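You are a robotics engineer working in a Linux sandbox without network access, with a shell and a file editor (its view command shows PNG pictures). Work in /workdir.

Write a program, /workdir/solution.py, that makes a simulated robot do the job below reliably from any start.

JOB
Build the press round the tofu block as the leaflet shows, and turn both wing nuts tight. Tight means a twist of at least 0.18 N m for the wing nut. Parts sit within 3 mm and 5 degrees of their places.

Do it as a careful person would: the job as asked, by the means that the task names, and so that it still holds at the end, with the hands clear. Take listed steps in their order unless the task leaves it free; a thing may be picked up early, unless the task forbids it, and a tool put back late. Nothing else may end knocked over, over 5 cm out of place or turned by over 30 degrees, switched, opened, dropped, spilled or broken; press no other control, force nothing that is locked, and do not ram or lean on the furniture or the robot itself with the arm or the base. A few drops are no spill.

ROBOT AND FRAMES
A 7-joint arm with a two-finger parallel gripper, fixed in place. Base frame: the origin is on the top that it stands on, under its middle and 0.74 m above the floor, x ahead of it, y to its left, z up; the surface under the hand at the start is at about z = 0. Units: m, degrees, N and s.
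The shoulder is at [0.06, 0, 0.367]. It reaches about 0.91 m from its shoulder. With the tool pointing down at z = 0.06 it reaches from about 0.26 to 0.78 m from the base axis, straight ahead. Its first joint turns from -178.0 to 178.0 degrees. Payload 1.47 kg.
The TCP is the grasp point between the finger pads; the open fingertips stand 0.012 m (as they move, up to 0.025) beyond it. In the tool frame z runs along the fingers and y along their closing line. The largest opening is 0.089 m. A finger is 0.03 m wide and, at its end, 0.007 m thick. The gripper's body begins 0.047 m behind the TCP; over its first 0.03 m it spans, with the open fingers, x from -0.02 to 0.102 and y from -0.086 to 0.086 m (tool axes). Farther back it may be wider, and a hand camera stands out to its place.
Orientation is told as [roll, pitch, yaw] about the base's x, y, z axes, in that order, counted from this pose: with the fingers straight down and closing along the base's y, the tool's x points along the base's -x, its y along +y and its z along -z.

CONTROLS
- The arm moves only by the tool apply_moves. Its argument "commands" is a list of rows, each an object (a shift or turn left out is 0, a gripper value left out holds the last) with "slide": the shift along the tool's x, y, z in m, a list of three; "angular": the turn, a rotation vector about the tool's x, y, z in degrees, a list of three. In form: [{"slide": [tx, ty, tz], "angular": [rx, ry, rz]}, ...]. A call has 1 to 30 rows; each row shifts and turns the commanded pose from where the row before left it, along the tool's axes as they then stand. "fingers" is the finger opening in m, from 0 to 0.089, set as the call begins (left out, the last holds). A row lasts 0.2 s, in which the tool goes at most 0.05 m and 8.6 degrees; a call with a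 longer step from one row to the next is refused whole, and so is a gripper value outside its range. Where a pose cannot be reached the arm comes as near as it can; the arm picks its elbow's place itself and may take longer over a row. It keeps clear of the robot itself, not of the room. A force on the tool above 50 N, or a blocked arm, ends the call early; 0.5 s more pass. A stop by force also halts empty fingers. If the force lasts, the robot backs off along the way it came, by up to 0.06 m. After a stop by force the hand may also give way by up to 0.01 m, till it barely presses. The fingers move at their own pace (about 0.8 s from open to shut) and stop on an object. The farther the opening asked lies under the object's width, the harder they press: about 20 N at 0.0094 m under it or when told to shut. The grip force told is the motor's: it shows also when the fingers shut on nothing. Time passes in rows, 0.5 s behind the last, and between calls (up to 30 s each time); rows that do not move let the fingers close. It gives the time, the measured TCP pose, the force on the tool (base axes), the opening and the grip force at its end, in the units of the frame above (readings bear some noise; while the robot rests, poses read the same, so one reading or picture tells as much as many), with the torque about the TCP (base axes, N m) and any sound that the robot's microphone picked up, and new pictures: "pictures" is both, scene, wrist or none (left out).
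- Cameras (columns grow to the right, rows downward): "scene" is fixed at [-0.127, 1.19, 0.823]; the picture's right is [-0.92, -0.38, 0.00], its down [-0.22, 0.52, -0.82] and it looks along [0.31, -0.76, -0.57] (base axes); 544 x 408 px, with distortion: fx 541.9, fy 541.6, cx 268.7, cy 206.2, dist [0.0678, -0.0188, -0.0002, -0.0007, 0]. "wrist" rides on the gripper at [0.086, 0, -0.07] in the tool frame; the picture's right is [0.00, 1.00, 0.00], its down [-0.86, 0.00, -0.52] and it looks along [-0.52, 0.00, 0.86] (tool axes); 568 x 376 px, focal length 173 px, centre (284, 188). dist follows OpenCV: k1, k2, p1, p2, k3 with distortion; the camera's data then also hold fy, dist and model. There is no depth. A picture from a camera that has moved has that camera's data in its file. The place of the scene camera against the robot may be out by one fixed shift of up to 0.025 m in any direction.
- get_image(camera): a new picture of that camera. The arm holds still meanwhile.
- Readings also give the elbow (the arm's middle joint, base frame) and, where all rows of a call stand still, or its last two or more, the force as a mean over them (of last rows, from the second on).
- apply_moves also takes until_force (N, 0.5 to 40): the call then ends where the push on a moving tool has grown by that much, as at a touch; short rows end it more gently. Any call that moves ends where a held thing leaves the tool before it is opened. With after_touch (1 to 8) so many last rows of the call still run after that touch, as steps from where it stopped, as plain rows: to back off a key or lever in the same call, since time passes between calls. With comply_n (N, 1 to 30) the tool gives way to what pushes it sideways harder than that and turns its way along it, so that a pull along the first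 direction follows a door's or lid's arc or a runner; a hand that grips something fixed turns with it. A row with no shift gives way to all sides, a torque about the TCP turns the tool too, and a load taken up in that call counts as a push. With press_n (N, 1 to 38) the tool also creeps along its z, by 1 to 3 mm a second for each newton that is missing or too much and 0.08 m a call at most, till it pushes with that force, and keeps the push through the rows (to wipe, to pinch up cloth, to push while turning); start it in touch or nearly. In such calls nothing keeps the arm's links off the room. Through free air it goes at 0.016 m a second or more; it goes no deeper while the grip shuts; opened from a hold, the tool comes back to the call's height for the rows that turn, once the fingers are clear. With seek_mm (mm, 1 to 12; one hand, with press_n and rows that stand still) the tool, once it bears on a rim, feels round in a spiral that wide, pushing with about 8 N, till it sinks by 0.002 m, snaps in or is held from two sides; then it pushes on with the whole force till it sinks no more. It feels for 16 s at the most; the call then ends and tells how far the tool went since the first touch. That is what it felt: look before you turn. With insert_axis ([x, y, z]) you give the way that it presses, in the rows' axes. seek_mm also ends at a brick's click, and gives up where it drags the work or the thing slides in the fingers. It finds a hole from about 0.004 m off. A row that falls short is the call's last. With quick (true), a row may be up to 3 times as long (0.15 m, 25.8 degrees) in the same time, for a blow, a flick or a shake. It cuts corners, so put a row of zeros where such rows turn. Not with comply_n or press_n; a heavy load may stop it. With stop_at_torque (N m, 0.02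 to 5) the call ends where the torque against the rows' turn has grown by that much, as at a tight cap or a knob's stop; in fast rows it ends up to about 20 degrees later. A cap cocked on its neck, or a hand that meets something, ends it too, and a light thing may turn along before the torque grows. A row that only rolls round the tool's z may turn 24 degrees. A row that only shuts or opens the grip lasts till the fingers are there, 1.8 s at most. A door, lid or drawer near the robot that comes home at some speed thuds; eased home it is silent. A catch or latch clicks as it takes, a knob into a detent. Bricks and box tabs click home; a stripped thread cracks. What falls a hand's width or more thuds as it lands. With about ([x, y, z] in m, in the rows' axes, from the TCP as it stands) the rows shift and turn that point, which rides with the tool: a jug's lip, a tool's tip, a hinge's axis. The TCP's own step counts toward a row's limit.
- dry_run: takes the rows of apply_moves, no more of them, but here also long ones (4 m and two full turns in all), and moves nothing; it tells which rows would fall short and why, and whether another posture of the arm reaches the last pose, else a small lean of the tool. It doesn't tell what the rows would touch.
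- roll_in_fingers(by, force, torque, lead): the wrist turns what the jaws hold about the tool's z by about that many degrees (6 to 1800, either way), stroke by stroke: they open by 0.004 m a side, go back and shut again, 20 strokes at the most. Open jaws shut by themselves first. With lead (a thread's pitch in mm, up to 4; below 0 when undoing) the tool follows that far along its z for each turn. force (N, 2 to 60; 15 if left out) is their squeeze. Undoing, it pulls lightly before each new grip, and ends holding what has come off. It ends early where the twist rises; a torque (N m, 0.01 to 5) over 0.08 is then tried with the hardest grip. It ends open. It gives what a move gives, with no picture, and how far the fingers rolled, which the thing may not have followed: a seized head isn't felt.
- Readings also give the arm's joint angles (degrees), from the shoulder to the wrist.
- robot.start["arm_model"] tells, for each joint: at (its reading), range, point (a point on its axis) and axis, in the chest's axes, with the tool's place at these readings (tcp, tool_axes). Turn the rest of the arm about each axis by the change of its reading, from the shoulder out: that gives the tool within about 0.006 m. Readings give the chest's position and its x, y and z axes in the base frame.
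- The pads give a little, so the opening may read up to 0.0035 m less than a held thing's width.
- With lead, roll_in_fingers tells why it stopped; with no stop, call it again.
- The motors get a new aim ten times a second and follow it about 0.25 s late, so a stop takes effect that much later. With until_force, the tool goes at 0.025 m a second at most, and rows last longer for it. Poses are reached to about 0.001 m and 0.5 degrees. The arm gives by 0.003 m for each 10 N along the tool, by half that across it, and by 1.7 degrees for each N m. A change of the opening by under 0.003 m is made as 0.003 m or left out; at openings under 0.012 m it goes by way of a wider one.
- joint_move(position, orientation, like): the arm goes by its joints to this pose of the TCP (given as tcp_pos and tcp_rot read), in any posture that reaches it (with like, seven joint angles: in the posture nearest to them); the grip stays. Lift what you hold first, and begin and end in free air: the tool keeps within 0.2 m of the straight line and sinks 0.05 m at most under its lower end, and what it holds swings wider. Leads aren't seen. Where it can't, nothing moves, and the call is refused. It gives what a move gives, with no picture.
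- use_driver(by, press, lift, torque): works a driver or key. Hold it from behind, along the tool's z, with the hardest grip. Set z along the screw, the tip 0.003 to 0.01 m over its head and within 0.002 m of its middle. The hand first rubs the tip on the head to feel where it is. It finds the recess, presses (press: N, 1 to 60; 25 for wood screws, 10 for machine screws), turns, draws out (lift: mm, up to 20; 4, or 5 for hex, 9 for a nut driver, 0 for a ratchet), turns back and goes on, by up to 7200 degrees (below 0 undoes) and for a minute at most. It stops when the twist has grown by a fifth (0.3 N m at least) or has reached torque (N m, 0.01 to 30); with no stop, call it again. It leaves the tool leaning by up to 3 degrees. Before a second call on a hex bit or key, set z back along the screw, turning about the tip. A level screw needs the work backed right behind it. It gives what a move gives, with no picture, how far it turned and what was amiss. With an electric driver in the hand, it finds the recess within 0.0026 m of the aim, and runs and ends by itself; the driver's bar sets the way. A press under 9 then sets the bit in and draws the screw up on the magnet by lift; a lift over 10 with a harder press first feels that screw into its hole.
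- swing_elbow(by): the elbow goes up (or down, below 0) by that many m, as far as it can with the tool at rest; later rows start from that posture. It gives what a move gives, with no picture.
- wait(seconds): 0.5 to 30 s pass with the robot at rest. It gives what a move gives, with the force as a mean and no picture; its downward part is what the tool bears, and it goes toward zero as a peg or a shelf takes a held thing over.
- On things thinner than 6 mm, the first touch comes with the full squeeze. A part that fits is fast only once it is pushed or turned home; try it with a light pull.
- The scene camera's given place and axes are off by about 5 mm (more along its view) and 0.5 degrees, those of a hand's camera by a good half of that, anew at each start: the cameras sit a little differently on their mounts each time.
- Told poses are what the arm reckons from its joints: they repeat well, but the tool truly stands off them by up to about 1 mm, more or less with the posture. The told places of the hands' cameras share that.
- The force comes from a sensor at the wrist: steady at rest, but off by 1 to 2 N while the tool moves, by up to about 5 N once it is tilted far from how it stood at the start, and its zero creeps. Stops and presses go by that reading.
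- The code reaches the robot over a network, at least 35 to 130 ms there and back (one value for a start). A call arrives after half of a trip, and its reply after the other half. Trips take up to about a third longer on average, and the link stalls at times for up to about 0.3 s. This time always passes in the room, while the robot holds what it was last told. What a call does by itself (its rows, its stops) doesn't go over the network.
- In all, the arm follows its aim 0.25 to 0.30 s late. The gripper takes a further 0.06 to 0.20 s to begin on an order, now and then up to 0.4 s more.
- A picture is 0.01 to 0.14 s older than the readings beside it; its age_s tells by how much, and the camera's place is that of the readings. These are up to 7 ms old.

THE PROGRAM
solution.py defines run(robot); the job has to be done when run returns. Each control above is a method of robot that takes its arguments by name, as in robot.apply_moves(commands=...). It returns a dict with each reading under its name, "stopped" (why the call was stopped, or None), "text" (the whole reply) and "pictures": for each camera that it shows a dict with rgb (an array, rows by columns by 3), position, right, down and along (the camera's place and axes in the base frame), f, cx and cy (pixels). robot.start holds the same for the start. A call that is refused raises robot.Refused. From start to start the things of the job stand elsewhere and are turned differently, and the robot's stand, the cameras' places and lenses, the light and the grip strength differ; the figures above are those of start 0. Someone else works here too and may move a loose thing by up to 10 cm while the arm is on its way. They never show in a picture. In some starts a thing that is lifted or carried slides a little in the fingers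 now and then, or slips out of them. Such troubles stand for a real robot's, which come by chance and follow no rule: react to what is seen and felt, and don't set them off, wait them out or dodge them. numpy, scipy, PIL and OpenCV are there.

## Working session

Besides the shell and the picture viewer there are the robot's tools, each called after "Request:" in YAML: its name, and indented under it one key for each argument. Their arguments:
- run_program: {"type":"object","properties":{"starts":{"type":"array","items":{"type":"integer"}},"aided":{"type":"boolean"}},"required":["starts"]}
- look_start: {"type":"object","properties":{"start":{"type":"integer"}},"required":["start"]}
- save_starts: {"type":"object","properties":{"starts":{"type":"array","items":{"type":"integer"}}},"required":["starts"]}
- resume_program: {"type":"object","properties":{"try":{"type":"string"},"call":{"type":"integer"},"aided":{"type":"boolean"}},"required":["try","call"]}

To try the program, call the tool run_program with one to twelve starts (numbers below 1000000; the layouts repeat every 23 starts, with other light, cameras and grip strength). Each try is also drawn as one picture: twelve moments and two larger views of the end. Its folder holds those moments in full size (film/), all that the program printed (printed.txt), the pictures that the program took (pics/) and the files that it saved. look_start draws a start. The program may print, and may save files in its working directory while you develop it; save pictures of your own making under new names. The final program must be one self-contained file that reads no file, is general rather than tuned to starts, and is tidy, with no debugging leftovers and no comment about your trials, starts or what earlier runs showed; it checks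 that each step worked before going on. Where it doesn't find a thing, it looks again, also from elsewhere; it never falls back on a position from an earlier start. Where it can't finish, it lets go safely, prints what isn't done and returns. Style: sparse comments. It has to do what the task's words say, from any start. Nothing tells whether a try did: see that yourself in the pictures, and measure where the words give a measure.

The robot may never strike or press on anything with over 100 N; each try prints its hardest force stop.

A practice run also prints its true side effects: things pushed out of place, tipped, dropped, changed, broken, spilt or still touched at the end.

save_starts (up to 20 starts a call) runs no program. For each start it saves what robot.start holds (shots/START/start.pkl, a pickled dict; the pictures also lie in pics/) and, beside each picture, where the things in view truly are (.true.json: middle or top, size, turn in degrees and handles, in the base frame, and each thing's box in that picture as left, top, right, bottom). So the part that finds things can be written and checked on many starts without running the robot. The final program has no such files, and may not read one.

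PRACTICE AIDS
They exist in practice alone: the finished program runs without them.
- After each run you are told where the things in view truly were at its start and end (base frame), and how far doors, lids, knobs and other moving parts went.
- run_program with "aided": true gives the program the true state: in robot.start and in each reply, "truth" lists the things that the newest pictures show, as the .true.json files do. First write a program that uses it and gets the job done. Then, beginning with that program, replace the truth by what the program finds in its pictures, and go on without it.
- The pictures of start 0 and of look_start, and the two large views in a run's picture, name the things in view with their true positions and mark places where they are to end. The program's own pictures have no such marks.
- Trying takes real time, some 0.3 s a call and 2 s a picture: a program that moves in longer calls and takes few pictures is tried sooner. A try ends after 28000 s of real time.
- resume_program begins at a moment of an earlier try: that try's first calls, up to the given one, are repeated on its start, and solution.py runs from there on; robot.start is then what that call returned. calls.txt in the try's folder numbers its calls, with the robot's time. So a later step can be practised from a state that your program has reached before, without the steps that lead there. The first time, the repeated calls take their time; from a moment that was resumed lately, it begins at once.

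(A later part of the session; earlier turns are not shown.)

```bash
cd /workdir; cat src/f_plan.py src/e_bench.py
```

```text
# ---------------------------------------------------------------- choosing grasps

CRUISE = 0.21
LEVEL = 30  # the tilt up to which a part counts as upright
RIGHTS_ITSELF = {NUT: 32, COLLAR: 40, TOFU: 48, BAR: 52, LID: 56}  # the tilt from which a part falls upright
STOP, SHOVE, SHAKY = 12, 1.5, 5  # the costs of putting a part down anew, of pushing it aside and of a doubtful grip
LAST_RESORT = 100  # the cost of a shove that only makes room
WRIST_SKIN = unit(np.vstack([box(1, 1, 1), np.eye(3), -np.eye(3)])) * 0.065


def overhead(tool, z=CRUISE):
    """The pose at the travelling height from which the tool comes down to a pose."""
    return Pose(around_shoulder(heading(tool.p - SHOULDER), min(reach_of(tool.p), 0.66), max(z, tool.p[2])), tool.R)


class Room:
    """The things on the bench as upright blocks, to keep the hand clear of them."""

    def __init__(self, bench, but=None):
        self.bench, self.blocks = bench, []
        self.slopes = [thing for thing in bench.fixtures if thing.kind is LEAFLET]
        for kind, pose in bench.things(but):
            for piece in [] if kind is LEAFLET else [kind.corners] if kind is NUT else kind.pieces:
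                middle, size, yaw = cv2.minAreaRect(np.float32(pose(piece)[:, :2]))
                top = Pose([*middle, pose(piece)[:, 2].max()], turn(Z, yaw))
                self.blocks.append((top.inv(), np.array([*size, 0]) / 2))

    def gap(self, points, enough=0.015):
        """The least distance of the points from any thing, up to enough."""
        middle, extent = (points.min(0) + points.max(0)) / 2, np.linalg.norm(np.ptp(points[:, :2], axis=0)) / 2
        for frame, half in self.blocks:
            if np.linalg.norm(frame(middle)[:2]) < extent + half.sum() + enough:
                local = frame(points[points[:, 2] < enough - frame.p[2]])
                local[:, :2] = np.abs(local[:, :2])
                enough = np.linalg.norm(np.maximum(local - half, 0), axis=1).min(initial=enough)
        margins = 5 * MM + points[:, 2] / 5
        return min([enough] + [(kind.distance(pose.inv()(points)) - margins).min() for kind, pose in self.slopes])

    def cost(self, tool, *openings):
        """How awkward a pose of the hand is; infinite where it can't be taken."""
        joints, strain = posture(tool)
        if strain >= 1 or reach_of(tool.p - 0.33 * tool.z) > max(0.52, reach_of(tool.p) + 0.13):
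            return np.inf
        wrist = WRIST_SKIN - WRIST[0] * Z - WRIST[1] * turn(Z, -joints[6])[:, 0]
        points = tool(np.vstack([finger_skin(round(opening / MM)) for opening in openings] + [HOUSING, wrist]))
        low = points[points[:, 2] < 0.012]
        gap = self.gap(points)
        if gap < 1.5 * MM or np.any(low[:, 2] < self.bench.floor(low, MM) - 0.5 * MM):
            return np.inf
        return 2 * strain ** 6 + (4 * MM / gap) ** 1.5


class Grasp:
    """A pose of the tool on a part, in the part's frame. A direct one is fit for bringing the part to its seat."""

    def __init__(self, tool, width, play, cost, direct):
        self.tool, self.width, self.opening = tool, width * MM, (width + play) * MM
        self.cost, self.direct = cost, direct


class Shove(Grasp):
    """The pose from which the shut fingers move a part along a stroke, which is given in the base frame.

    They push it from behind, or drag it by bearing on its top."""

    def __init__(self, tool, stroke, cost, drag):
        super().__init__(tool, 0, 0, SHOVE + cost, False)
        self.stroke, self.drag = stroke, drag


def pinch(point, camera_side, width, depth, pitch=0, lean=0):
    """The tool with its fingertips depth mm beyond a point, at an opening of width mm."""
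    R = pointing_down(point, camera_side).R @ turn(X, lean) @ turn(Y, pitch)
    return Pose(point - R[:, 2] * (fingertip(width * MM) - depth * MM), R)


@functools.cache
def upright_grasps(kind):
    def family(width, play, depths, pitches=(0,), shifts=(0,), sides=(0, 180), extra=0.0):
        for side, depth, pitch, shift in itertools.product(sides, depths, pitches, shifts):
            cost = extra + min((pitch / 25) ** 2, abs(pitch) / 20) + abs(shift) / 25 + (depths[0] - depth) / 8
            point = kind.high * Z + turn(Z, side) @ X * shift * MM
            direct = kind is not NUT or pitch == shift == 0
            yield Grasp(pinch(point, side, width, depth, pitch), width, play, cost, direct)

    if kind is TOFU:
        by_the_ends = [family(87.5, 1.5, (28 - abs(pitch) / 10,), (pitch,), (-pitch / 6,), (90, 270), 2)
                       for pitch in range(-50, 51, 5)]
        return [*family(55, 12, (28,), (0, -10, 10, -20, 20, 30), (0, -10, 10)), *itertools.chain(*by_the_ends)]
    if kind is LONG_SIDE:
        return [*family(10, 12, (14,), (0, -12, 12), (0, -15, 15))]
    if kind is SHORT_SIDE:
        return [*family(10, 10, (10,), (-20, 20, -26, 26), (0, -4, 4, -8, 8))]
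    if kind is LID:
        return [*family(26, 14, (18, 13), (0, -15, 15, -30, 30)),
                *family(56, 14, (18, 13), (0, -15, 15, -30, 30), sides=(90, 270), extra=0.5)]
    if kind is BAR:
        return [*family(30, 14, (13, 10), (0, -10, 10), (0, -15, 15, -30, 30))]
    if kind is COLLAR:
        return [*family(24, 12, (10,), shifts=(0, -7, 7), sides=range(0, 360, 15)),
                *family(24, 12, (8,), (-10, 10), sides=range(0, 360, 15), extra=0.5)]
    return [*family(42, 12, (18, 13, 9), (0, -15, 15), (0, -8, 8), sides=(90, 270))]


def closing_lines(kind, pose):
    """The lines along which the fingers could close on a part, each with whether it runs diagonally."""
    if kind in (NUT, COLLAR):
        start = heading(pose.z if LEVEL < pose.tilt < 180 - LEVEL else pose.x)
        return [(yaw % 180 > 0, turn(Z, start + yaw) @ Y) for yaw in range(0, 360, 15)]
    return [(False, sign * axis) for axis in pose.R.T for sign in SIGNS if abs(axis[2]) < 0.75]


def rate_pinch(points, flat_faces):
    """How two pads meet a part whose surface points are given in mm from the middle of the fingertips.

    Returns a cost for meeting it askew, at a slope or barely, the middle of the grip and its width."""
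    def between_pads(margin):
        return points[(np.abs(points[:, 0]) < 15 + margin) & (points[:, 2] < max(margin, -1))]

    within = between_pads(-2)
    if len(within) < 10 or np.ptp(within[:, 1]) > 78 or points[np.abs(points[:, 0]) < 35, 2].min() < -62:
        return np.inf, 0, 0
    near, far = (within[y > y.max() - 0.7][:, ::2] for y in (within[:, 1], -within[:, 1]))
    width = np.ptp(within[:, 1])
    skew = np.degrees(np.arctan2(np.linalg.norm(near.mean(0) - far.mean(0)), width))
    slope = np.ptp(between_pads(2)[:, 1]) - width
    barely = 8 / min(len(near), len(far)) if flat_faces else np.abs([near[:, 0].mean(), far[:, 0].mean()]).max() / 12
    return (skew / 15) ** 2 + (slope / 1.5) ** 2 + barely ** 4, within[:, 1].max() - width / 2, width


def lying_grasps(kind, pose, floor):
    """Grasps on a part however it lies."""
    surface, small = pose(kind.surface), kind in (NUT, COLLAR)
    shifts = np.arange(-20, 21, 4) * MM if small else np.linspace(-0.9, 0.9, 13) * kind.radius
    pitches = (0, -15, 15) if small else range(-60, 61, 15)
    for (diagonal, line), shift in itertools.product(closing_lines(kind, pose), shifts):
        up = unit(Z - line * line[2])
        frame = Pose(pose.p, np.stack([np.cross(line, up), line, up], 1)) @ Pose(shift * X)
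        column = frame.inv()(surface)
        column = column[np.abs(column[:, 0]) < 15 * MM]
        if not len(column) or np.ptp(column[:, 1]) > 0.095:
            continue
        low, high = column.min(0), column.max(0)
        level = max(low[2] - 6 * MM, high[2] - {COLLAR: 18, TOFU: 28, BAR: 22}.get(kind, 45) * MM)
        for pitch in pitches:
            tips = frame @ pointing_down(Z * (level + 15 * MM * np.sin(np.radians(abs(pitch)))), 0)
            tips = tips @ Pose(R=turn(Y, pitch))
            corners = tips(box(15, (low[1] / MM - 12, low[1] / MM, high[1] / MM, high[1] / MM + 12), (0,)))
            tips = tips.shifted(up * max(0, (floor(corners, 2 * MM) - corners[:, 2]).max()) / up[2])
            cost, middle, width = rate_pinch(tips.inv()(surface) / MM, not small)
            if cost < 8:
                tool = pose.inv() @ tips @ Pose([0, middle * MM, -fingertip(width * MM)])
                shaky = diagonal or (small and width * MM < 1.8 * kind.high[0])
                cost += SHAKY * shaky + abs(shift) / 0.05 + (pitch / (8 if small else 60)) ** 2
                yield Grasp(tool, width, 10, cost, False)


def ways_down(kind, grasp):
    """How a part held so can be put down to advantage: what that costs, which of its directions is up when it is
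    let go, and which is up once it has come to rest."""
    halfway = {LONG_SIDE: (X, -X), SHORT_SIDE: (X, -X), NUT: (Y, -Y)}.get(kind, ())
    stances = [(0, Z)] + [(0, -Z)] * (kind in REVERSIBLE) + [(STOP, up) for up in halfway]
    hand = grasp.tool(np.vstack([finger_skin(round(grasp.width / MM)), HOUSING]))
    for cost, up in stances:
        slant, most = angle_between(up, -grasp.tool.z), 0 if cost else RIGHTS_ITSELF.get(kind, 0)
        tipped = [(tilt, turn(np.cross(grasp.tool.z, up), tilt) @ up)
                  for tilt in range(0, most + 1, 4) if 0 <= slant - tilt < 75]
        clear = [(cost + tilt / 10 + ((slant - tilt) / 60) ** 4, tip, up) for tilt, tip in tipped
                 if (hand @ tip).min() > (kind.corners @ tip).min() - 2 * MM]
        yield from sorted(clear, key=first)[:5]


class Planner:
    """Finds how to take a part so that it gets to one of its seats, if need be by way of a stop on the bench.

    It shuns the poses of the tool that have led to mishaps."""

    def __init__(self, bench, thing, mishaps=()):
        self.bench, self.thing, self.kind, self.room = bench, thing, thing.kind, Room(bench, thing)
        self.mishaps, self.best_seat = mishaps, functools.cache(self._best_seat)

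    def distrust(self, tool):
        return 4 * sum(bad.angle(tool) < 8 and bad.distance(tool) < 0.01 for bad in self.mishaps)

    def hand_cost(self, tool, *openings):
        return self.room.cost(tool, *openings) + self.distrust(tool)

    def _best_seat(self, grasp):
        """The cost and the pose of the easiest free seat for a part held so."""
        turns = range(0, 360, 15 if self.kind in (COLLAR, NUT) else 180)
        stroke = [Pose(R=turn(Z, yaw)) @ grasp.tool for yaw in ((0, -90, -180) if self.kind is NUT else (0,))]
        seats = self.bench.seats_under(self.thing) or self.bench.free_seats(self.kind)
        poses = [seat @ Pose(R=turn(Z, yaw)) for seat in seats for yaw in turns]
        costs = [max(self.hand_cost(self.bench.base.pose @ pose @ tool, grasp.opening) for tool in stroke)
                 for pose in poses]
        return min(costs), poses[np.argmin(costs)]

    def spots(self):
        """Level, empty places on and between the boards, nearby and at an easy reach."""
        corners = np.vstack([pose(kind.corners) for kind, pose in self.bench.boards + [self.bench.base]])
        area = cv2.convexHull(np.float32(corners[:, :2]))
        scored = []
        for spot in level_grid(self.bench.base.pose.p, 0, 0.025, 24).reshape(-1, 3):
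            levels = self.bench.floor(spot + circle(0, 45, 0, 12))
            if cv2.pointPolygonTest(area, spot[:2], False) > 0 and levels.min() == levels.max() < 0.02:
                gap, way = self.room.gap(spot[None], 0.15), np.linalg.norm((spot - self.thing.pose.p)[:2])
                score = gap - abs(reach_of(spot) - 0.4) / 2 - way / 6
                scored += [(score, Pose(spot + levels[0] * Z))] * int(gap > 0.035)
        return [pose.p for _, pose in itertools.islice(apart(scored, 0.06), 4 if self.kind.radius < 0.03 else 8)]

    def fits_there(self, pose):
        points = pose(self.kind.surface[::3])
        return np.ptp(self.bench.floor(points)) == 0 and self.room.gap(points) > 0.012

    def best_grasp(self, pose, bias=lambda tool: 0, best=np.inf):
        """The cost and the grasp that is best for the part at a pose."""
        def onward(grasp):
            seated = self.best_seat(grasp)[0] if grasp.direct else np.inf
            if seated < STOP:
                return seated
            return min(seated, STOP + min(map(first, ways_down(self.kind, grasp)), default=3 * STOP))

        chosen, upright = None, upright_grasps(self.kind) if pose.tilt < 2 * LEVEL else []
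        for least, choice in (0, upright), (STOP, lying_grasps(self.kind, pose, self.bench.floor)):
            if least >= best:
                break
            for cost, grasp in sorted(((grasp.cost + bias(pose @ grasp.tool), grasp) for grasp in choice), key=first):
                if cost + least >= best:
                    break
                cost += 0 if grasp.direct else onward(grasp)
                if cost < best:
                    cost += self.hand_cost(pose @ grasp.tool, grasp.width, grasp.opening)
                if cost < best and grasp.direct:
                    cost += onward(grasp)
                if cost < best:
                    best, chosen = cost, grasp
        return best, chosen

    def shoves(self, pose, lane, length):
        """The ways in which the fingers can move the part along a lane's x axis."""
        ahead = (lane.inv() @ pose)(self.kind.surface)
        ahead = ahead[np.abs(ahead[:, 1]) < 17 * MM]
        for side in -90, 0, 90, 180:
            fingers = pinch(0 * Z, side, 0, 0)(finger_skin(0))
            sole = fingers[fingers[:, 2] < MM]
            back = ahead[:, 0].min() - fingers[fingers[:, 2] < ahead[:, 2].max(), 0].max() - 4 * MM
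            floor = max(self.bench.floor(lane(sole + x * X), 2 * MM).max() for x in (back, back + 1.5 * length))
            for lift in 1.5 * MM, 14 * MM:
                met = ahead[ahead[:, 2] > floor + lift + 3 * MM, 0]
                if len(met):
                    tool = pose.inv() @ lane @ pinch(np.array([back, 0, floor + lift]), side, 0, 0)
                    stroke = lane.x * (met.min() - sole[:, 0].max() - back + length)
                    yield Shove(tool, stroke, (side % 180 == 0) + 50 * lift, False)
            for lead in (0, 0.6 * ahead[:, 0].max()) if self.kind not in (NUT, TOFU) else ():
                under = ahead[np.all(np.abs(ahead - lead * X)[:, :2] < sole[:, :2].max(0), axis=1), 2]
                if len(under):
                    tool = pose.inv() @ lane @ pinch(np.array([lead, 0, under.max()]), side, 0, 0)
                    yield Shove(tool, lane.x * length, 0.5, True)

    def slides(self, pose):
        """The free lanes from a pose: how cramped the part would be at each one's end, its pose there, and shoves."""
        kind, floor, surface = self.kind, self.bench.floor, pose(self.kind.surface[::3])
        others = self.bench.things(self.thing)
        least = np.clip(clearance(surface, others) - 1.5 * MM, -4 * MM, MM)
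        for yaw in heading(pose.x) + np.arange(0, 360, 15):
            lane = Pose(pose.p * [1, 1, 0], turn(Z, yaw))
            for length in (0.025, 0.04, 0.06) + (0.085, 0.11) * int(kind.radius > 0.06):
                track = np.vstack([surface + lane.x * (length - short) for short in (0, 0.008, 0.016)])
                if clearance(track, others) < least or np.any(track[:, 2] < floor(track) - 4 * MM):
                    break
                moved = pose.shifted(lane.x * length)
                end = kind.resting(kind.levelled(moved), floor(moved.p))
                end = end if clearance(end(kind.surface[::3]), others) > 0 else moved
                around = np.vstack([end(kind.corners) + offset for offset in circle(0, 25, 0, 8)])
                cramped = 8 * np.mean(floor(around) > floor(end.p)) - 50 * self.room.gap(around, 0.04)
                yield cramped + 10 * (length + max(0, reach_of(end.p) - 0.55)), end, self.shoves(pose, lane, length)

    def first_move(self, pose, bias=lambda tool: 0):
        """The cost and the best grasp, or a shove where that leads to a surer one."""
        best, chosen = self.best_grasp(pose, bias)
        if chosen and chosen.cost + self.distrust(pose @ chosen.tool) < SHAKY and best < 2 * STOP:
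            return best, chosen
        options = [(cramped + shove.cost + bias(pose @ shove.tool) + self.distrust(pose @ shove.tool), shove, end)
                   for cramped, end, shoves in self.slides(pose) for shove in shoves]
        rated = []
        for _, shove, end in sorted(options, key=first):
            if end in rated or len(rated) >= (4 if best < LAST_RESORT else 24):
                continue
            tool = pose @ shove.tool
            cost = shove.cost + bias(tool) + max(self.hand_cost(tool.shifted(s * shove.stroke), 0) for s in (0, 0.5, 1)) / 2
            if cost < np.inf:
                rated.append(end)
                onward, grasp = self.best_grasp(end, best=best - cost - 0.5)
                if grasp or not chosen:
                    best, chosen = cost + min(onward, LAST_RESORT), shove
        return best, chosen

    def stop(self, grasp, pose):
        """How to put down a part that is held at a pose, and how it will then rest."""
        ways, as_it_is = list(ways_down(self.kind, grasp)), (0, pose.R[2], pose.R[2])
        for choice in [way for way in ways if way[0] < STOP], [way for way in ways if way[0] >= STOP], [as_it_is]:
            options = []
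            for spot, yaw, (cost, *ups) in itertools.product(self.spots, range(0, 360, 15), choice):
                put = turn(Z, yaw) @ swing(ups[0], Z)
                put, rest = (self.kind.resting(Pose(spot, R), spot[2]) for R in (put, swing(put @ ups[1], Z) @ put))
                if self.fits_there(rest):
                    cost += self.hand_cost(put.shifted(2 * MM * Z) @ grasp.tool, grasp.opening)
                    cost += 2 * put.distance(pose) + put.angle(pose) / 180
                    options.append((cost, put, right_way_up(self.kind, rest)))
            best, chosen = np.inf, None
            for cost, put, rest in sorted(options, key=first)[:20]:
                cost += self.room.cost(overhead(put @ grasp.tool), grasp.opening)
                onward, next_grasp = self.best_grasp(rest, best=best - cost) if cost < best else (0, None)
                if next_grasp:
                    best, chosen = cost + onward, (put, rest)
            if chosen:
                return chosen
        raise Failed(f"there is no place to put the {self.kind.name} down")


# ---------------------------------------------------------------- what lies where

SURE = 0.3


class Thing:
    def __init__(self, kind, pose):
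        self.kind, self.pose = kind, pose

    def __iter__(self):
        return iter((self.kind, self.pose))

    top = property(lambda self: self.pose(self.kind.corners)[:, 2].max())


def clearance(points, things):
    return min(kind.distance(pose.inv()(points)).min() for kind, pose in things)


class Bench:
    def __init__(self, base):
        self.base = Thing(BASE, base)
        self.boards, self.fixtures, self.loose, self.seated = [], [Thing(ROBOT_STAND, Pose())], [], []
        self.phantoms = []  # things that seemed to be there, but weren't from close by

    def things(self, but=None):
        return [t for t in [self.base] + self.fixtures + self.loose + self.seated if t is not but]

    def floor(self, points, margin=0.0):
        """The height of the table, board or base plate under the points. margin widens the latter two."""
        level = np.zeros(np.shape(points)[:-1])
        for kind, pose in self.boards + [self.base]:
            size = kind.pieces[0].max(0)
            within = np.all(np.abs(pose.inv()(points))[..., :2] < size[:2] + margin, axis=-1)
            level = np.where(within, size[2], level)
        return level

    def riders(self):
        return [(kind, self.base.pose.inv() @ pose) for kind, pose in self.seated]

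    def fit_press(self, starts, views, hidden_by=()):
        """Follows the press by all its parts, then by the base's own edges. Returns how sure that is."""
        pose, score = best_fit(BASE, starts, views, hidden_by, FLAT, (5, 3, 2, 2), riders=self.riders())
        if score > SURE:
            self.move_base(pose.at_height(0))
            self.move_base(fit(*self.base, views, [*self.seated, *hidden_by], FLAT, (3, 2, 2))[0])
        return score

    def move_base(self, pose):
        for thing, (_, offset) in zip(self.seated, self.riders()):
            thing.pose = pose @ offset
        self.base.pose = pose

    def find_surroundings(self, views):
        def best(kind, found):
            return max((fit(kind, pose, views_of(pose.p, views, 4, 0.15), slack=FLAT, reaches=(12, 9, 6, 4, 3, 2))
                        for _, pose in itertools.islice(apart(found, 0.03, 5), 25)),
                       key=lambda result: result[1], default=(None, 0))

        middle = self.base.pose.p
        for kind in RACK, BOARD:
            pose, score = best(kind, sightings(kind, kind.rests, views, middle, 0.5))
            self.boards += [Thing(kind, pose)] * int(score > SURE)
        facing = [(middle + turn(Z, yaw) @ (0.3 * Y), [(turn(Z, yaw), 1)]) for yaw in range(0, 360, 6)]
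        pose, score = best(LEAFLET, [s for spot, rests in facing
                                     for s in sightings(LEAFLET, rests, views_of(spot, views, 4, 0.15), spot, 0.1)])
        self.fixtures += [Thing(LEAFLET, pose)] * int(score > SURE)

    def read_rack(self, rack, views):
        """Finds which way round the rack lies, and the sides that stand in its holders."""
        ways = []
        for pose in (rack @ Pose(R=turn(Z, yaw)) for yaw in range(0, 360, 90)):
            holders = Thing(HOLDERS, pose)
            sides = [Thing(kind, kind.resting(pose @ seat(*at), at[2] * MM)) for kind, at in RACK_SLOTS]
            fits = [self.settle(*side, views_of(side.pose.p, views), [holders] + [s for s in sides if s is not side])
                    for side in sides]
            seen = [Thing(side.kind, place) for side, (score, place) in zip(sides, fits) if score > SURE]
            ways.append((sum(score for score, _ in fits), holders, seen))
        _, holders, seen = max(ways, key=lambda way: way[0])
        self.fixtures.append(holders)
        self.loose += seen

    def settle(self, kind, pose, views, others):
        """Fits a loose thing to the pictures, lying flat or propped up. Returns how sure that is, and the pose."""
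        def nearest_other(pose):
            return clearance(pose(kind.surface[::5]), others)

        def height(pose):
            points = pose(kind.surface)
            return (points[:, 2] - self.floor(points, -3 * MM)).min()

        if not views:
            return 0.0, pose
        levels = sorted(set(self.floor(pose(kind.corners * 1.15))) | {float(self.floor(pose.p))},
                        key=lambda level: level != self.floor(pose.p))
        slack = TIPPED if kind is NUT and pose.tilt > 45 else FLAT
        pose = right_way_up(kind, pose)
        flat = kind.levelled(pose)
        found, score = best_fit(kind, [kind.resting(flat, level) for level in levels], views, others, slack)
        if len(levels) > 1 or nearest_other(pose) < 0.01 or pose.angle(flat) > 20:
            propped, better = best_fit(kind, [pose, found], views, others, PROPPED, (6, 6, 4, 3, 2, 2))
            for _ in range(2):
                if height(propped) < -MM or nearest_other(propped) > 6 * MM:
                    lowered = views[-1].cast(propped.p[None], propped.p[2] - height(propped))[0]
                    propped, better = fit(kind, Pose(lowered, propped.R), views, others, TIPPED, (3, 2, 2))
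            if better > score + 0.05 and -3 * MM < min(height(propped), max(nearest_other(propped), 0)) < 6 * MM:
                found, score, slack = propped, better, TIPPED
        for axis in (unit(np.cross(Z, found.x)), found.x)[:1 + (kind is not BAR)] if kind.radius > 0.05 else ():
            starts = [found.shifted(step * MM * axis) for step in (0, -7, 7)]
            found, score = best_fit(kind, starts, views, others, slack, (4, 3, 2, 2))
        if kind is BAR:
            found, contrast = by_bores(found, views, others)
            found, score = fit(kind, found, views, others, slack, (3, 2, 2))
        else:
            contrast = colour_contrast(kind, found, views, lookalikes(kind, others))
        return score * np.sqrt(np.clip(contrast / 0.45, 0, 1)), right_way_up(kind, found)

    def candidates(self, kind, rests, views, spots, radius, but=None, tries=8):
        """Scored poses for things of a kind near the spots, best first."""
        others = self.things(but)

        def vacant(pose):
            return all(other.distance(place.inv()(pose.p[None]))[0] > 2 * MM for other, place in others)

        def credit(pose):
            return 0.7 ** sum(other is kind and place.distance(pose) < 0.015 for other, place in self.phantoms)

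        found = [sighting for spot in spots for sighting in
                 sightings(kind, rests, views_of(spot, views), spot, radius, lookalikes(kind, others))]
        likely = itertools.islice((pose for _, pose in apart(found, kind.radius / 2, 25) if vacant(pose)), tries)
        fitted = [self.settle(kind, pose, views_of(pose.p, views), others) for pose in likely]
        credible = [(score * credit(pose), pose) for score, pose in fitted if score > SURE and vacant(pose)]
        return list(apart(credible, 0.8 * kind.radius))

    def free_seats(self, kind):
        taken = [self.base.pose.inv() @ thing.pose for thing in self.seated if thing.kind is kind]
        return [seat for seat in SEATS[kind] if all(seat.distance(other) > 0.02 for other in taken)]

    def parts_left(self):
        return [kind for kind in SEATS for _ in self.free_seats(kind)]

    def seats_under(self, thing):
        """The free seat in which a part sits, if any. A nut may be anywhere on its thread."""
        kind, pose = thing.kind, self.base.pose.inv() @ thing.pose
        distance, angle = (2.4 * MM, 2) if kind is TOFU else (2.8 * MM, 4)
        if kind is NUT:
            pose = Pose(pose.p - Z * np.clip(pose.p[2] - SEATS[NUT][0].p[2], 0, 8 * MM), swing(Z, pose.z))
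        return [seat for seat in self.free_seats(kind)
                if seat.distance(pose) < distance and seat.angle(nearest_twin(kind, pose, seat)) < angle]

    def fit_in_seat(self, kind, seat, views, thing=None):
        """How sure it is that a part sits in or near a seat, and its pose."""
        others, starts = self.things(thing), [self.base.pose @ seat]
        if kind is NUT:
            starts = [starts[0] @ Pose(lift * MM * Z, turn(Z, yaw)) for lift in (0, 3, 7) for yaw in range(0, 180, 20)]
        if thing:
            starts += [kind.levelled(thing.pose).at_height(seat.p[2])] + [thing.pose] * (kind is not TOFU)
        pose, score = best_fit(kind, starts, views, others, FLAT if kind is TOFU else SEATED, (5, 3, 2, 2))
        contrast = colour_contrast(kind, pose, views, lookalikes(kind, others))
        return score * np.sqrt(np.clip(contrast / 0.25, 0, 1)), pose

    def missing(self, kind):
        return len(SEATS[kind]) - sum(thing.kind is kind for thing in self.loose + self.seated)

    def on_floor(self, points):
        return np.column_stack([points[:, :2], self.floor(points)])

    def search(self, views, spots, sure):
        for kind in filter(self.missing, SEATS):
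            found = self.candidates(kind, kind.rests, views, self.on_floor(spots), 0.06, tries=14 * self.missing(kind))
            self.loose += [Thing(kind, pose) for score, pose in found[:self.missing(kind)] if score > sure]

    def rummage(self, kind, views, spot, radius, but=None):
        """Scored poses for things of a kind that may lie any way up near a spot, or on top of the press."""
        spots = self.on_floor(level_grid(spot, 0, radius * 0.6, int(radius > 0.06)).reshape(-1, 3))
        found = self.candidates(kind, kind.rests, views, spots, min(radius, 0.06), but, 14)
        levels = [0.005]
        if self.base.pose.distance(Pose(spot * [1, 1, 0])) < radius + 0.12:
            levels += [BASE_TOP * MM, *{round(thing.top / 0.02) * 0.02 for thing in self.seated}]
        for level in levels:
            found += self.candidates(kind, TUMBLES, views, [np.append(spot[:2], level)], radius, but, 14)
        return list(apart(found, 0.8 * kind.radius))

    def take_stock(self, views):
        """Looks for the parts that aren't accounted for: on the boards first, then farther round them."""
        grid = level_grid(self.base.pose.p, 0, 0.12, 7).reshape(-1, 3)
        distance = np.min([np.linalg.norm(grid - pose.p, axis=1) for _, pose in self.boards + [self.base]], axis=0)
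        self.search(views, grid[distance < 0.22], 0.5)
        self.search(views, grid[distance < 0.4], 0.4)
```

```bash
cd /workdir; cat src/g_eyes.py; cat dev/trace.py
```

```text
# ---------------------------------------------------------------- getting about and looking

LOW, HIGH = 0.1, 0.185  # travelling heights: over the loose parts, and over the studs too
SELF_MARGIN = 0.05  # how far the robot keeps the hand from its stand when it moves by the joints


class Scout:
    """Moves the hand through free air, and keeps the model of the bench up to date from its camera."""

    def __init__(self, robot):
        self.robot, self.arm, self.mount, self.bench = robot, Arm(robot), Pose(), None

    def room(self):
        return Room(self.bench or Bench(Pose(-X)))

    def look(self):
        picture = self.robot.get_image(camera="wrist")["pictures"]["wrist"]
        u, _, v = np.linalg.svd(np.stack([picture[axis] for axis in ("right", "down", "along")], 1))
        return View(picture, Pose(picture["position"], u @ v) @ self.mount, self.arm.pose, self.arm.opening)

    def hand(self):
        return np.vstack([finger_skin(round(self.arm.opening / MM)), HOUSING])[::3]

    def outline(self):
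        """Points all over the hand and its load, in the tool's frame."""
        return self.hand()

    def aloft(self, tool, level=HIGH):
        above = overhead(tool, level - (self.outline() @ tool.R[2]).min())
        return above.shifted(outward(above.p) * max(0, SELF_MARGIN - ROBOT_STAND.distance(above(self.hand())).min()))

    def rise(self, level=HIGH):
        arm = self.arm
        for sidestep in 0, 0, 4 * MM:
            top = self.aloft(arm.aim, level)
            if arm.aim.p[2] > top.p[2] - 5 * MM:
                return
            start = arm.aim.shifted(sidestep * outward(top.p))
            clear = start.at_height(max(start.p[2], top.p[2] - (level - LOW)))
            if arm.follow(steps(start, clear, 0.02) + steps(clear, self.aloft(start, level), 0.02)):
                return
        raise Failed(f"the hand can't be lifted ({arm.stopped})")

    def risk(self, route):
        """How near a way by the joints takes the hand to things, or how far astray; 0 where it is safe."""
        room, outline = self.room(), self.outline()
        tools = [tool_at(q) for a, b in zip(route, route[1:]) for q in np.linspace(a, b, int(np.abs(b - a).max() / 2) + 6)]
        ends = tools[0], tools[-1]
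        tight = max(0.015 - room.gap(tool(outline)) for tool in tools[1:-1]) - max(0.015 - room.gap(tool(outline)) for tool in ends)
        wide = max(min(tool.p[2] - 0.33, reach_of(tool.p) - 0.5) for tool in tools)
        low = min(tool.p[2] for tool in ends) - 0.015 - min(tool.p[2] for tool in tools)
        tipped = max(tool.z[2] for tool in tools) - max(tool.z[2] for tool in ends) - 0.4
        return 10 * max(tight, 0) + max(wide, 0) + max(low, 0) + max(tipped, 0)

    def travel(self, goal, *then, inertia=0.3, level=HIGH):
        """Goes to a pose over the top of everything, in a posture that also suits the poses that come next."""
        arm, above = self.arm, self.aloft(goal, level)
        self.rise(level)
        stations = [above, goal, *then]
        path = [above] + [tool for a, b in zip(stations, stations[1:]) for tool in steps(a, b, 0.06, 50)]
        joints = posture_for(path, arm.joints, inertia)
        safe = not self.risk([arm.joints, joints])
        if level < HIGH and not (safe and self.room().gap(above(self.outline())) > 8 * MM):
            return self.travel(goal, *then, inertia=inertia)
        arrived = safe and arm.swing_to(joints)
        for rank in range(3):
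            arrived = arrived or all(map(arm.swing_to, sorted(joint_routes(arm.joints, joints), key=self.risk)[rank][1:]))
        if not arrived:
            raise Failed("the arm finds no way there")
        if goal.distance(above) > MM:
            arm.move(goal, 0.025)

    def look_at(self, spot, side, height=0.25):
        """A view from above a spot, with the camera turned by about side degrees from outward."""
        room, azimuth = self.room(), np.clip(heading(spot - SHOULDER), -125, 90)
        options = []
        for radius, yaw in itertools.product(np.arange(0.22, 0.67, 0.04), side + np.arange(-60, 61, 30)):
            camera = around_shoulder(azimuth, radius, height)
            tool = pointing_down(camera - turn(Z, azimuth + yaw) @ X * 0.05, azimuth + yaw)
            options.append((room.cost(tool, WIDE_OPEN) + abs(radius - reach_of(spot)) * 20 + abs(yaw - side) / 90, tool))
        self.travel(min(options, key=first)[1])
        return self.look()

    def sweep(self, side):
        """Views of the whole table, from an arc round the robot."""
        self.rise()
        self.arm.grip(WIDE_OPEN)
        azimuths, views = range(90, -121, -35), []
        for azimuth in azimuths if heading(self.arm.aim.p - SHOULDER) > -15 else azimuths[::-1]:
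            self.travel(pointing_down(around_shoulder(azimuth, 0.36, 0.32), azimuth + side) @ Pose(R=turn(Y, 12)))
            views.append(self.look())
        return views

    def study_base(self, guess, from_afar):
        """Looks at the base from several sides, which also tells how the camera sits on its mount."""
        azimuth, views = heading(guess.p - SHOULDER), []
        across = azimuth + (heading(guess.y) - azimuth + 90) % 180 - 90
        for side in sorted([azimuth - 100, azimuth + 100], key=lambda s: -abs(s - across)) + [across]:
            self.travel(pointing_down(guess.p + 0.19 * Z, side))
            views.append(self.look())
        base, mount, score = calibrate(*rough_calibration(views), from_afar + views)
        if score > 0.5:
            self.arm.move(self.arm.aim.at_height(0.19).shifted(base.p - guess.p), fingers=0.04)
            self.arm.move(self.arm.aim.at_height(0.11), 0.02)
            base, self.mount, _ = calibrate(base, mount, from_afar + views + [self.look()])
            self.bench = Bench(base)

    def survey(self):
        views = []
        for side in 70, -70:
            views += self.sweep(side)
            for _, guess in itertools.islice(apart([s for view in views for s in base_sightings(view)], 0.05), 2):
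                self.study_base(guess, views_of(guess.p, views, 3, 0.1))
                if self.bench:
                    for view in views:
                        view.camera = view.camera @ self.mount
                    return self.survey_boards(views)
        raise Failed("the base of the press wasn't found")

    def survey_boards(self, views):
        self.bench.find_surroundings(views)
        self.rise()
        self.arm.grip(WIDE_OPEN)
        for kind, pose in self.bench.boards:
            aside = 0.07 * unit(np.cross(Z, pose.p - SHOULDER))
            views += [self.look_at(pose.p + sign * aside, sign * 70) for sign in SIGNS]
            if kind is RACK:
                self.bench.read_rack(pose, views)
        self.bench.take_stock(views)

    def track_base(self, view, hidden_by=()):
        starts = [self.bench.base.pose @ Pose(8 * MM * way) for way in (0 * X, X, -X, Y, -Y)]
        return self.bench.fit_press(starts, [view], hidden_by)

    def search_base(self):
        bench, base = self.bench, self.bench.base.pose
        for sides in (-80, 80), (-30, 30, 120):
            views = [self.look_at(base.p, side, 0.28) for side in sides]
            guesses = itertools.islice(apart(press_sightings(base, bench.riders(), views), 5 * MM, 2), 5)
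            if bench.fit_press([base, *map(second, guesses)], views) > SURE:
                return
        raise Failed("the base isn't where it was")

    def recognise(self, thing, views):
        """Brings a loose part's pose up to date."""
        kind, bench, others = thing.kind, self.bench, self.bench.things(thing)
        found = [bench.settle(kind, thing.pose, views, others)]
        if kind is NUT:
            found += bench.candidates(kind, kind.rests, views, bench.on_floor(thing.pose.p[None]), 0.02, thing)
        if max(found, key=first)[0] < 0.5:
            found += bench.rummage(kind, views, thing.pose.p, 0.02, thing)
        score, pose = max(found, key=first)
        if score < SURE or fit(kind, pose, views[-1:], others, reaches=(2, 2))[1] < 0.8 * SURE:
            bench.phantoms.append(Thing(*thing))
            raise Lost(f"the {kind.name} isn't where it was")
        thing.pose = nearest_twin(kind, pose, thing.pose)
        return score

    def look_round(self, spot):
        """Checks the loose parts near a spot, and looks there for those that are missing."""
        bench, views = self.bench, [self.look_at(spot, side) for side in (-80, 80)]
        for thing in [thing for thing in bench.loose if np.linalg.norm((thing.pose.p - spot)[:2]) < 0.15]:
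            score, pose = bench.settle(*thing, views, bench.things(thing))
            if score > 0.4:
                thing.pose = pose
            else:
                bench.loose.remove(thing)
        for kind in filter(bench.missing, SEATS):
            found = bench.rummage(kind, views, spot, 0.16)
            if kind is bench.parts_left()[0]:
                seated = [bench.fit_in_seat(kind, seat, views) for seat in bench.free_seats(kind)]
                found = list(apart(found + [(score + 0.1, pose) for score, pose in seated if score > 0.45], 0.02))
            bench.loose += [Thing(kind, pose) for score, pose in found[:bench.missing(kind)] if score > 0.4]

    def find(self, kind):
        """The loose parts of a kind. Those that are missing are searched for all over the table."""
        bench = self.bench
        for _, place in [bench.base] + bench.boards:
            if bench.missing(kind):
                self.look_round(place.p)
        for side in -70, 70, 0:
            if bench.missing(kind):
                bench.take_stock(self.sweep(side) + [self.look_at(pose.p, side) for _, pose in bench.boards])
            if any(thing.kind is kind for thing in bench.loose):
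                return [thing for thing in bench.loose if thing.kind is kind]
        if bench.phantoms:
            bench.phantoms.clear()
            return self.find(kind)
        raise Failed(f"the {kind.name} wasn't found")

import time as _t, traceback as _tb
_N0=[0]; _B=[None]; _V=[]; _depth=[0]
def _fmt(a):
    if isinstance(a,Pose): return show(a)
    if isinstance(a,Thing): return f'{getattr(a.kind,"name","?")} {show(a.pose)}'
    if isinstance(a,Kind): return a.name
    if isinstance(a,(float,np.floating)): return f'{a:.4g}'
    if isinstance(a,(int,str,bool,np.ndarray,np.bool_,type(None))): return str(a)
    if isinstance(a,tuple): return '('+', '.join(map(_fmt,a))+')'
    return '.'
_N={'tofu':'tofu block','lid':'press lid','bar':'press bar','collar':'black collar','wing nut':'wing nut','long side':'long mould side','short side':'short mould side','base':'tofu press base'}
_LAST={}
def _tr(th):
    T=[t for t in _LAST.get('truth') or [] if t['name']==_N.get(th.kind.name)]
    if not T: return ''
    t=min(T,key=lambda t:np.linalg.norm(th.pose.p-t['centre']))
    return f" TRUE d {((th.pose.p-t['centre'])*1000).round(1)} yaw {t['yaw']} tilt {t['tilt']}"
def _wrap(cls,name):
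    f=getattr(cls,name)
    def g(self,*a,**k):
        _B[0]=self; ind=' '*_depth[0]; short=name in('recognise','inspect_grip','confirm','track_base')
        if not short: log(ind+'>',name,*[_fmt(x) for x in a],f'call {_LAST["n"]}')
        if name in('mount_part','insert','screw_down','line_up','take','put_down','tighten','approach','recover','inspect_press'): _S[(_LAST['n'],name)]=_full(self,a)
        _depth[0]+=1
        try: r=f(self,*a,**k)
        except Exception as e: log(ind+'!',name,repr(e)[:200]); raise
        finally: _depth[0]-=1
        if name in('recognise',): log(ind+'=',name,_fmt(r),_fmt(a[0]),_tr(a[0]),f'v{len(_V)-1}')
        if name=='confirm': log(ind+'=',name,_fmt(r),show(self.bench.base.pose.inv()@a[0].pose),_tr(a[0]),f'v{len(_V)-1}')
        if name=='inspect_grip': log(ind+'=',name,_fmt(r),'vs grasp',show(self.grasp.tool@self.in_hand),_tr(self.held),f'v{len(_V)-1}')
        if name in('search_base','track_base'): log(ind+'=',name,_fmt(r),show(self.bench.base.pose),_tr(self.bench.base))
        if name in('survey_boards','look_round'):
            for t in self.bench.loose: log(ind+'   ',_fmt(t))
        if _V and name in('recognise','inspect_grip','track_base','confirm'): _V[-1]['after']=_state(self)
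        return r
    setattr(cls,name,g)
_S={}
_KN={id(v):k for k,v in globals().items() if isinstance(v,Solid)}
def _pp(p): return p and (p.p.tolist(),p.R.tolist())
def _full(s,a):
    b=s.bench; L=lambda ts:[(_KN[id(t.kind)],_pp(t.pose)) for t in ts]; g=s.grasp
    return dict(base=_pp(b.base.pose),boards=L(b.boards),fixtures=L(b.fixtures),loose=L(b.loose),seated=L(b.seated),mount=_pp(s.mount),aim=_pp(s.arm.aim),
        held=b.loose.index(s.held) if s.held in b.loose else None,in_hand=_pp(s.in_hand),grasp=g and (_pp(g.tool),float(g.width),float(g.opening),bool(g.direct)),seat=[_pp(x) for x in a if isinstance(x,Pose)])
def _restore(s,d):
    L=lambda ts:[Thing(globals()[k],Pose(*p)) for k,p in ts]; b=s.bench=Bench(Pose(*d['base']))
    b.boards,b.fixtures,b.loose,b.seated=L(d['boards']),L(d['fixtures']),L(d['loose']),L(d['seated']); s.mount=Pose(*d['mount']); s.arm.aim=Pose(*d['aim'])
    if d['held'] is not None:
        s.held=b.loose[d['held']]; s.in_hand=Pose(*d['in_hand']); t,w,o,n=d['grasp']; s.grasp=Grasp(Pose(*t),w/MM,(o-w)/MM,0,n)
    _B[0]=s
    return [Pose(*p) for p in d['seat']]
def _state(s): return s.bench and [(t.kind.name,t.pose.p,t.pose.R,t is getattr(s,'held',None)) for t in [s.bench.base]+s.bench.loose+s.bench.seated]
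for _c in (Scout,)+tuple(Builder.__mro__[:-2]):
    for _n in list(_c.__dict__):
        if callable(_c.__dict__[_n]) and _n not in('__init__','risk','planner','look','rise','room','outline','hand','carry','come_close','finish','aloft','aim_at','check_grip','awkwardness','holding','height_over','release','withdraw','touch_down','parts_left','present_grasp'): _wrap(_c,_n)
_look=Scout.look
def _lk(s):
    v=_look(s); h=getattr(s,'in_hand',None)
    _V.append(dict(png=cv2.imencode('.png',v.rgb)[1],f=v.focal,c=v.middle+0.5,cam=(v.camera.p,v.camera.R),tool=(v.tool.p,v.tool.R),w=v.opening,before=_state(s),in_hand=h and (h.p,h.R),truth=_LAST.get('truth'))); return v
Scout.look=_lk
class _R:
    def __init__(s,r): s.r=r; s.start=r.start; s.Refused=r.Refused; _LAST['n']=_N0[0]
    def __getattr__(s,n):
        def f(**k):
            _LAST['n']+=1
            try: r=getattr(s.r,n)(**k)
            except s.Refused as e: _LAST['n']-=1; log('   refused',n,e,np.round(k.get('like',0))); raise
            if n=='get_image': _LAST['truth']=r.get('truth')
            if n=='joint_move': log(' '*_depth[0]+'  j',_LAST['n'],'t',r['clock'],(np.array(r['tcp_pos'])*1000).round(),np.round(k['like']),np.round(np.subtract(r['joint angles'],k['like'])),'w',round(r['gripper_width']*1000,1),'g',r['gripper_force'],(r['stopped'] or '')[:60],*[l for l in r['text'].split('\n') if 'heard' in l])
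            if n=='apply_moves':
                c=k['commands']; o={a:round(float(b),4) if isinstance(b,float) else b for a,b in k.items() if a not in('commands','insert_axis')}
                extra=[l for l in r['text'].split('\n') if 'sound' in l.lower() or 'heard' in l.lower() or 'note' in l.lower() or 'first touch' in l]
                log(' '*_depth[0]+'  m',_LAST['n'],len(c),(np.sum([x['slide'] for x in c],0)*1000).round(1),o,'t',r['clock'],(np.array(r['tcp_pos'])*1000).round(1),r['tcp_rot'],'w',round(r['gripper_width']*1000,1),'g',r['gripper_force'],'F',r['ft_force'],'T',r['ft_torque'],(r['stopped'] or '')[:60],*[l[-32:] if 'first touch' in l else l for l in extra])
            return r
        return f
_run=run
def run(robot):
    t=_t.process_time()
    try: _run(_R(robot))
    except Exception: print(_tb.format_exc()[-900:])
    print('cpu',round(_t.process_time()-t),'pics',len(_V),'clock',_B[0].arm.reply['clock'])
    pickle.dump(_V,open('views.pkl','wb')); pickle.dump(_S,open('states.pkl','wb'))
```

```bash
cd /workdir; cat dev/e36.py; cat dev/rs.py dev/st.py dev/drop.py dev/rep.py; ls; ls runs 2>/dev/null | tail -5
```

```text
TOFU_SQUEEZE=2
def _run(robot):
    b=Builder(robot); b.survey(); arm=b.arm; th=[t for t in b.bench.loose if t.kind is TOFU][0]; R=open('res.txt','w')
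    P=b.planner(th); opts=[]
    G=lambda side,pitch,dy=0: pinch(TOFU.high*Z,side,55 if side%180==0 else 87.5,26,pitch)@Pose(dy*MM*Y)
    for p in level_grid(b.bench.base.pose.p,0,0.03,14).reshape(-1,3):
        if not 0.38<reach_of(p)<0.58 or b.bench.floor(p)!=0.01: continue
        for yaw in range(0,360,30):
            po=TOFU.resting(Pose(p,turn(Z,yaw)),0.01)
            if P.fits_there(po): opts.append((max(P.room.cost(po@G(s,pi),0.089) for s in(0,90) for pi in(0,20)),po))
    c,put=min(opts,key=first); log('spot',c,show(put))
    g=b.approach(th,P); b.reach_for(th,g); b.take(th,g)
    tool=min((put@Pose(R=turn(Z,a))@b.in_hand.inv() for a in (0,180)),key=lambda t:P.room.cost(t,g.opening))
    b.travel(tool.shifted(0.04*Z),tool); b.lower(); b.let_go(); th.pose=put
    VAR={'A':(0,(56.8,53.7,50.6),0),'B':(0,(55.5,52.4,49.3),0),'C':(90,(85.9,82.8,79.7),0),'D':(0,(56.8,53.7,50.6,47.5),0.8),'E':(0,(50,),0)}
    r=np.random.default_rng(int(robot.start['pictures']['wrist']['rgb'].sum()))
    for name in 'ACBACBACBEACBEDACBEDACBEDD':
        side,steps_,up=VAR[name]; pitch=r.choice([0,10,20]); dy=0 if side else r.uniform(-1,1)
        try:
            tool=th.pose@G(side,pitch,dy); o=0.089 if side else 0.067
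            b.travel(b.aloft(tool,LOW),tool,level=LOW)
            arm.move(tool.shifted(0.042*Z),0.02,fingers=o); v=b.look(); b.recognise(th,[v])
            tool=th.pose@G(side,pitch,dy)
            arm.move(tool.shifted(0.036*Z),0.02); arm.move(tool,0.005,until_force=4)
        except Failed as e:
            print(name,'x',str(e)[:60],file=R,flush=True); continue
        out=[]
        def rec(): out.append(f"{arm.opening*1000:.0f}:{arm.squeeze}"+'!'*bool(arm.stopped))
        def slid():
            b.look(); t=[t for t in _LAST['truth'] if t['name']=='tofu block']; out.append(f"({(arm.pose.p[2]-tool.p[2]-t[0]['centre'][2]+0.028)*1000:.0f} t{t[0]['tilt']} {round(t[0]['size'][0]*1000)}x{round(t[0]['size'][1]*1000)})")
        for i,w in enumerate(steps_):
            a=arm.aim.shifted(Z*up*MM*(i>0)); arm.follow([a]*6,fingers=w*MM); rec()
        out+=['|']; arm.shift(0.016*Z,4*MM); rec()
        for _ in range(2):
            if arm.squeeze>0.7: arm.follow([tool.shifted(Z*(0.01+0.012*k)) for k in (1,2,1,0)*7]); rec()
        slid()
        if arm.squeeze>0.7: arm.line(tool,0.005,until_force=3)
        arm.grip(o); arm.line(tool.shifted(0.045*Z),0.01)
        print(name,pitch,round(dy,1),*out,'call',_LAST['n'],file=R,flush=True)
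    b.rise()
"rs.py run call [experiment.py]: builds solution.py that resumes from a logged state"
import sys,glob,pickle,os
run,call=sys.argv[1],int(sys.argv[2])
S=pickle.load(open(glob.glob(f'/workdir/runs/{run.replace("_","_start")}{"" if "_" in run else "*"}/states.pkl')[0],'rb'))
keys=[k for k in S if k[0]==call]
if not keys: print(list(S)); sys.exit(1)
t=f"\n_D={S[keys[0]]!r}\n_N0[0]={call}\n"
if len(sys.argv)>3: t+=open(sys.argv[3]).read()+"\ndef _run(robot):\n    b=Builder(robot); exp(b,*_restore(b,_D))\n"
else: t+="Builder.survey=lambda s:_restore(s,_D)\n"
open('/workdir/tmp/rs_.py','w').write(t); os.system('/workdir/mk.sh dev/trace.py tmp/rs_.py'); print(keys)
from v import *
def states(run): return pickle.load(open(f'/workdir/runs/{run.replace("_","_start")}/states.pkl','rb'))
def bench_of(d):
    L=lambda ts:[Thing(globals()[k],Pose(*p)) for k,p in ts]; b=Bench(Pose(*d['base']))
    b.boards,b.fixtures,b.loose,b.seated=L(d['boards']),L(d['fixtures']),L(d['loose']),L(d['seated']); return b
def sg(pose,g): return f"{'D' if g.direct else 'i'} w{g.width*1000:.0f} c{g.cost:.1f} slant {angle_between((pose@g.tool).z,-Z):.0f}"
def chain(b,th):
    import time; t=time.time(); pose=th.pose; out=[]
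    for _ in range(5):
        P=Planner(b,th); c,g=P.first_move(pose)
        if g is None: out.append('NONE'); break
        if isinstance(g,Shove):
            end=[e for _,e,X_ in P.slides(pose) for x in X_ if x.tool.distance(g.tool)+np.abs(x.stroke-g.stroke).sum()<1e-9][0]
            out.append(f'{c:.1f} {"drag" if g.drag else "shove"} {(g.stroke[:2]*1000).round()} z{((pose@g.tool).p[2]-fingertip(0))*1000:.0f} |'); pose=end; continue
        out.append(f'{c:.1f} '+sg(pose,g))
        if g.direct and P.best_seat(g)[0]<np.inf: break
        try: put,pose=P.stop(g,pose)
        except Failed as e: out.append(str(e)); break
        out.append(f'-> d{put.distance(th.pose)*1000:.0f} tilt {put.tilt:.0f} slant {angle_between((put@g.tool).z,-Z):.0f} j6 {posture(put@g.tool)[0][5]:.0f} |')
    return ' '.join(' '.join(out).replace('. ',' ').replace('.]',']').split())+f' ({time.time()-t:.1f}s)'

_DROP=dict(left=[],armed=None,rng=None)
def _drop(b,by):
    w=b.arm.opening
    b.arm.follow([b.arm.aim.shifted(by*i) for i in (1,2,3)],fingers=float(min(w+0.012,0.089)))
    b.arm.grip(b.grasp.width-0.014 if b.held.kind is not TOFU else w); log('  (DROPPED)',b.held.kind.name,'call',_LAST['n'])
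_take0=Builder.take
def _take(b,thing,grasp):
    _take0(b,thing,grasp); r=_DROP['rng']
    if thing.kind in _DROP['left'] and (len(b.bench.free_seats(thing.kind))==1 or r.random()<0.5):
        _DROP['left'].remove(thing.kind)
        if r.random()<0.35:
            b.arm.shift(Z*r.uniform(0,0.045),0.02); _drop(b,0.012*Z); raise Lost('dropped')
        _DROP['armed']=r.uniform(0.15,0.95)
Builder.take=_take
_swing0=Arm.swing_to
def _swing(arm,joints,splits=3):
    g=_DROP['armed']
    if g is None or not _B[0].held: return _swing0(arm,joints,splits)
    _DROP['armed']=None; q=arm.joints+(joints-arm.joints)*g
    _swing0(arm,q); d=tool_at(joints).p-arm.aim.p
    _drop(_B[0],unit(d)*min(0.025,np.linalg.norm(d)/3)); raise Failed('dropped')
Arm.swing_to=_swing
def _run(robot):
    r=_DROP['rng']=np.random.default_rng(int(robot.start['pictures']['wrist']['rgb'].sum()))
    _DROP['left']=_CHOOSE(r); last=list(SEATS).index(_DROP['left'][-1]); log('drops',[k.name for k in _DROP['left']])
    b=Builder(robot); b.survey()
    try:
        while b.bench.parts_left() and list(SEATS).index(b.bench.parts_left()[0])<=last: b.mount_part(b.bench.parts_left()[0])
        print('DONE')
    except Failed as e: print('STOP',e)
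    b.rise()
_print=print
def print(*a,**k):
    if not str(a[0]).startswith('Trying'): _print(*a,**k)
"compact report on runs"
import sys,glob,re
for f in sorted(sum([glob.glob(f'/workdir/runs/{r}_*/log.txt') for r in sys.argv[1:]],[]),key=lambda f:(f[14:17],int(re.search(r'start(\d+)',f)[1]))):
    L=open(f).read().split('\n'); out=[]; n=0; last=''
    for l in L:
        w=l.split()
        if not w: continue
        if w[0] in 'mj' and len(w)>2: n=w[1]
        if l.startswith('> mount_part'): out.append('|'+l[13:15]+n)
        if 'seek_mm' in l: out.append('s' if 'sank' in l else 'S')
        if '> put_down' in l: out.append('p')
        if 'DROPPED' in l: out.append(f'(DROP {n})')
        if '> push' in l: out.append('>')
        if 'heard' in l or 'thud' in l: out.append(f'(snd {n})')
        if '= confirm' in l: out.append('+')
        if 'left the tool' in l and 'fingers' not in l and w[0] in 'mj': out.append(f'(left {n})')
        if w[0]=='!' and l.split('(',1)[1]+n!=last: last=l.split('(',1)[1]+n; out.append(f' !{w[1]}@{n} ')
    print(f[14:-8].replace('start',''),''.join(out))
dev
ed.sh
mk.sh
pics
runs
shots
solution.py
src
start0
tmp
046_start11
047_start3
048_start10
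048_start16
048_start5
```

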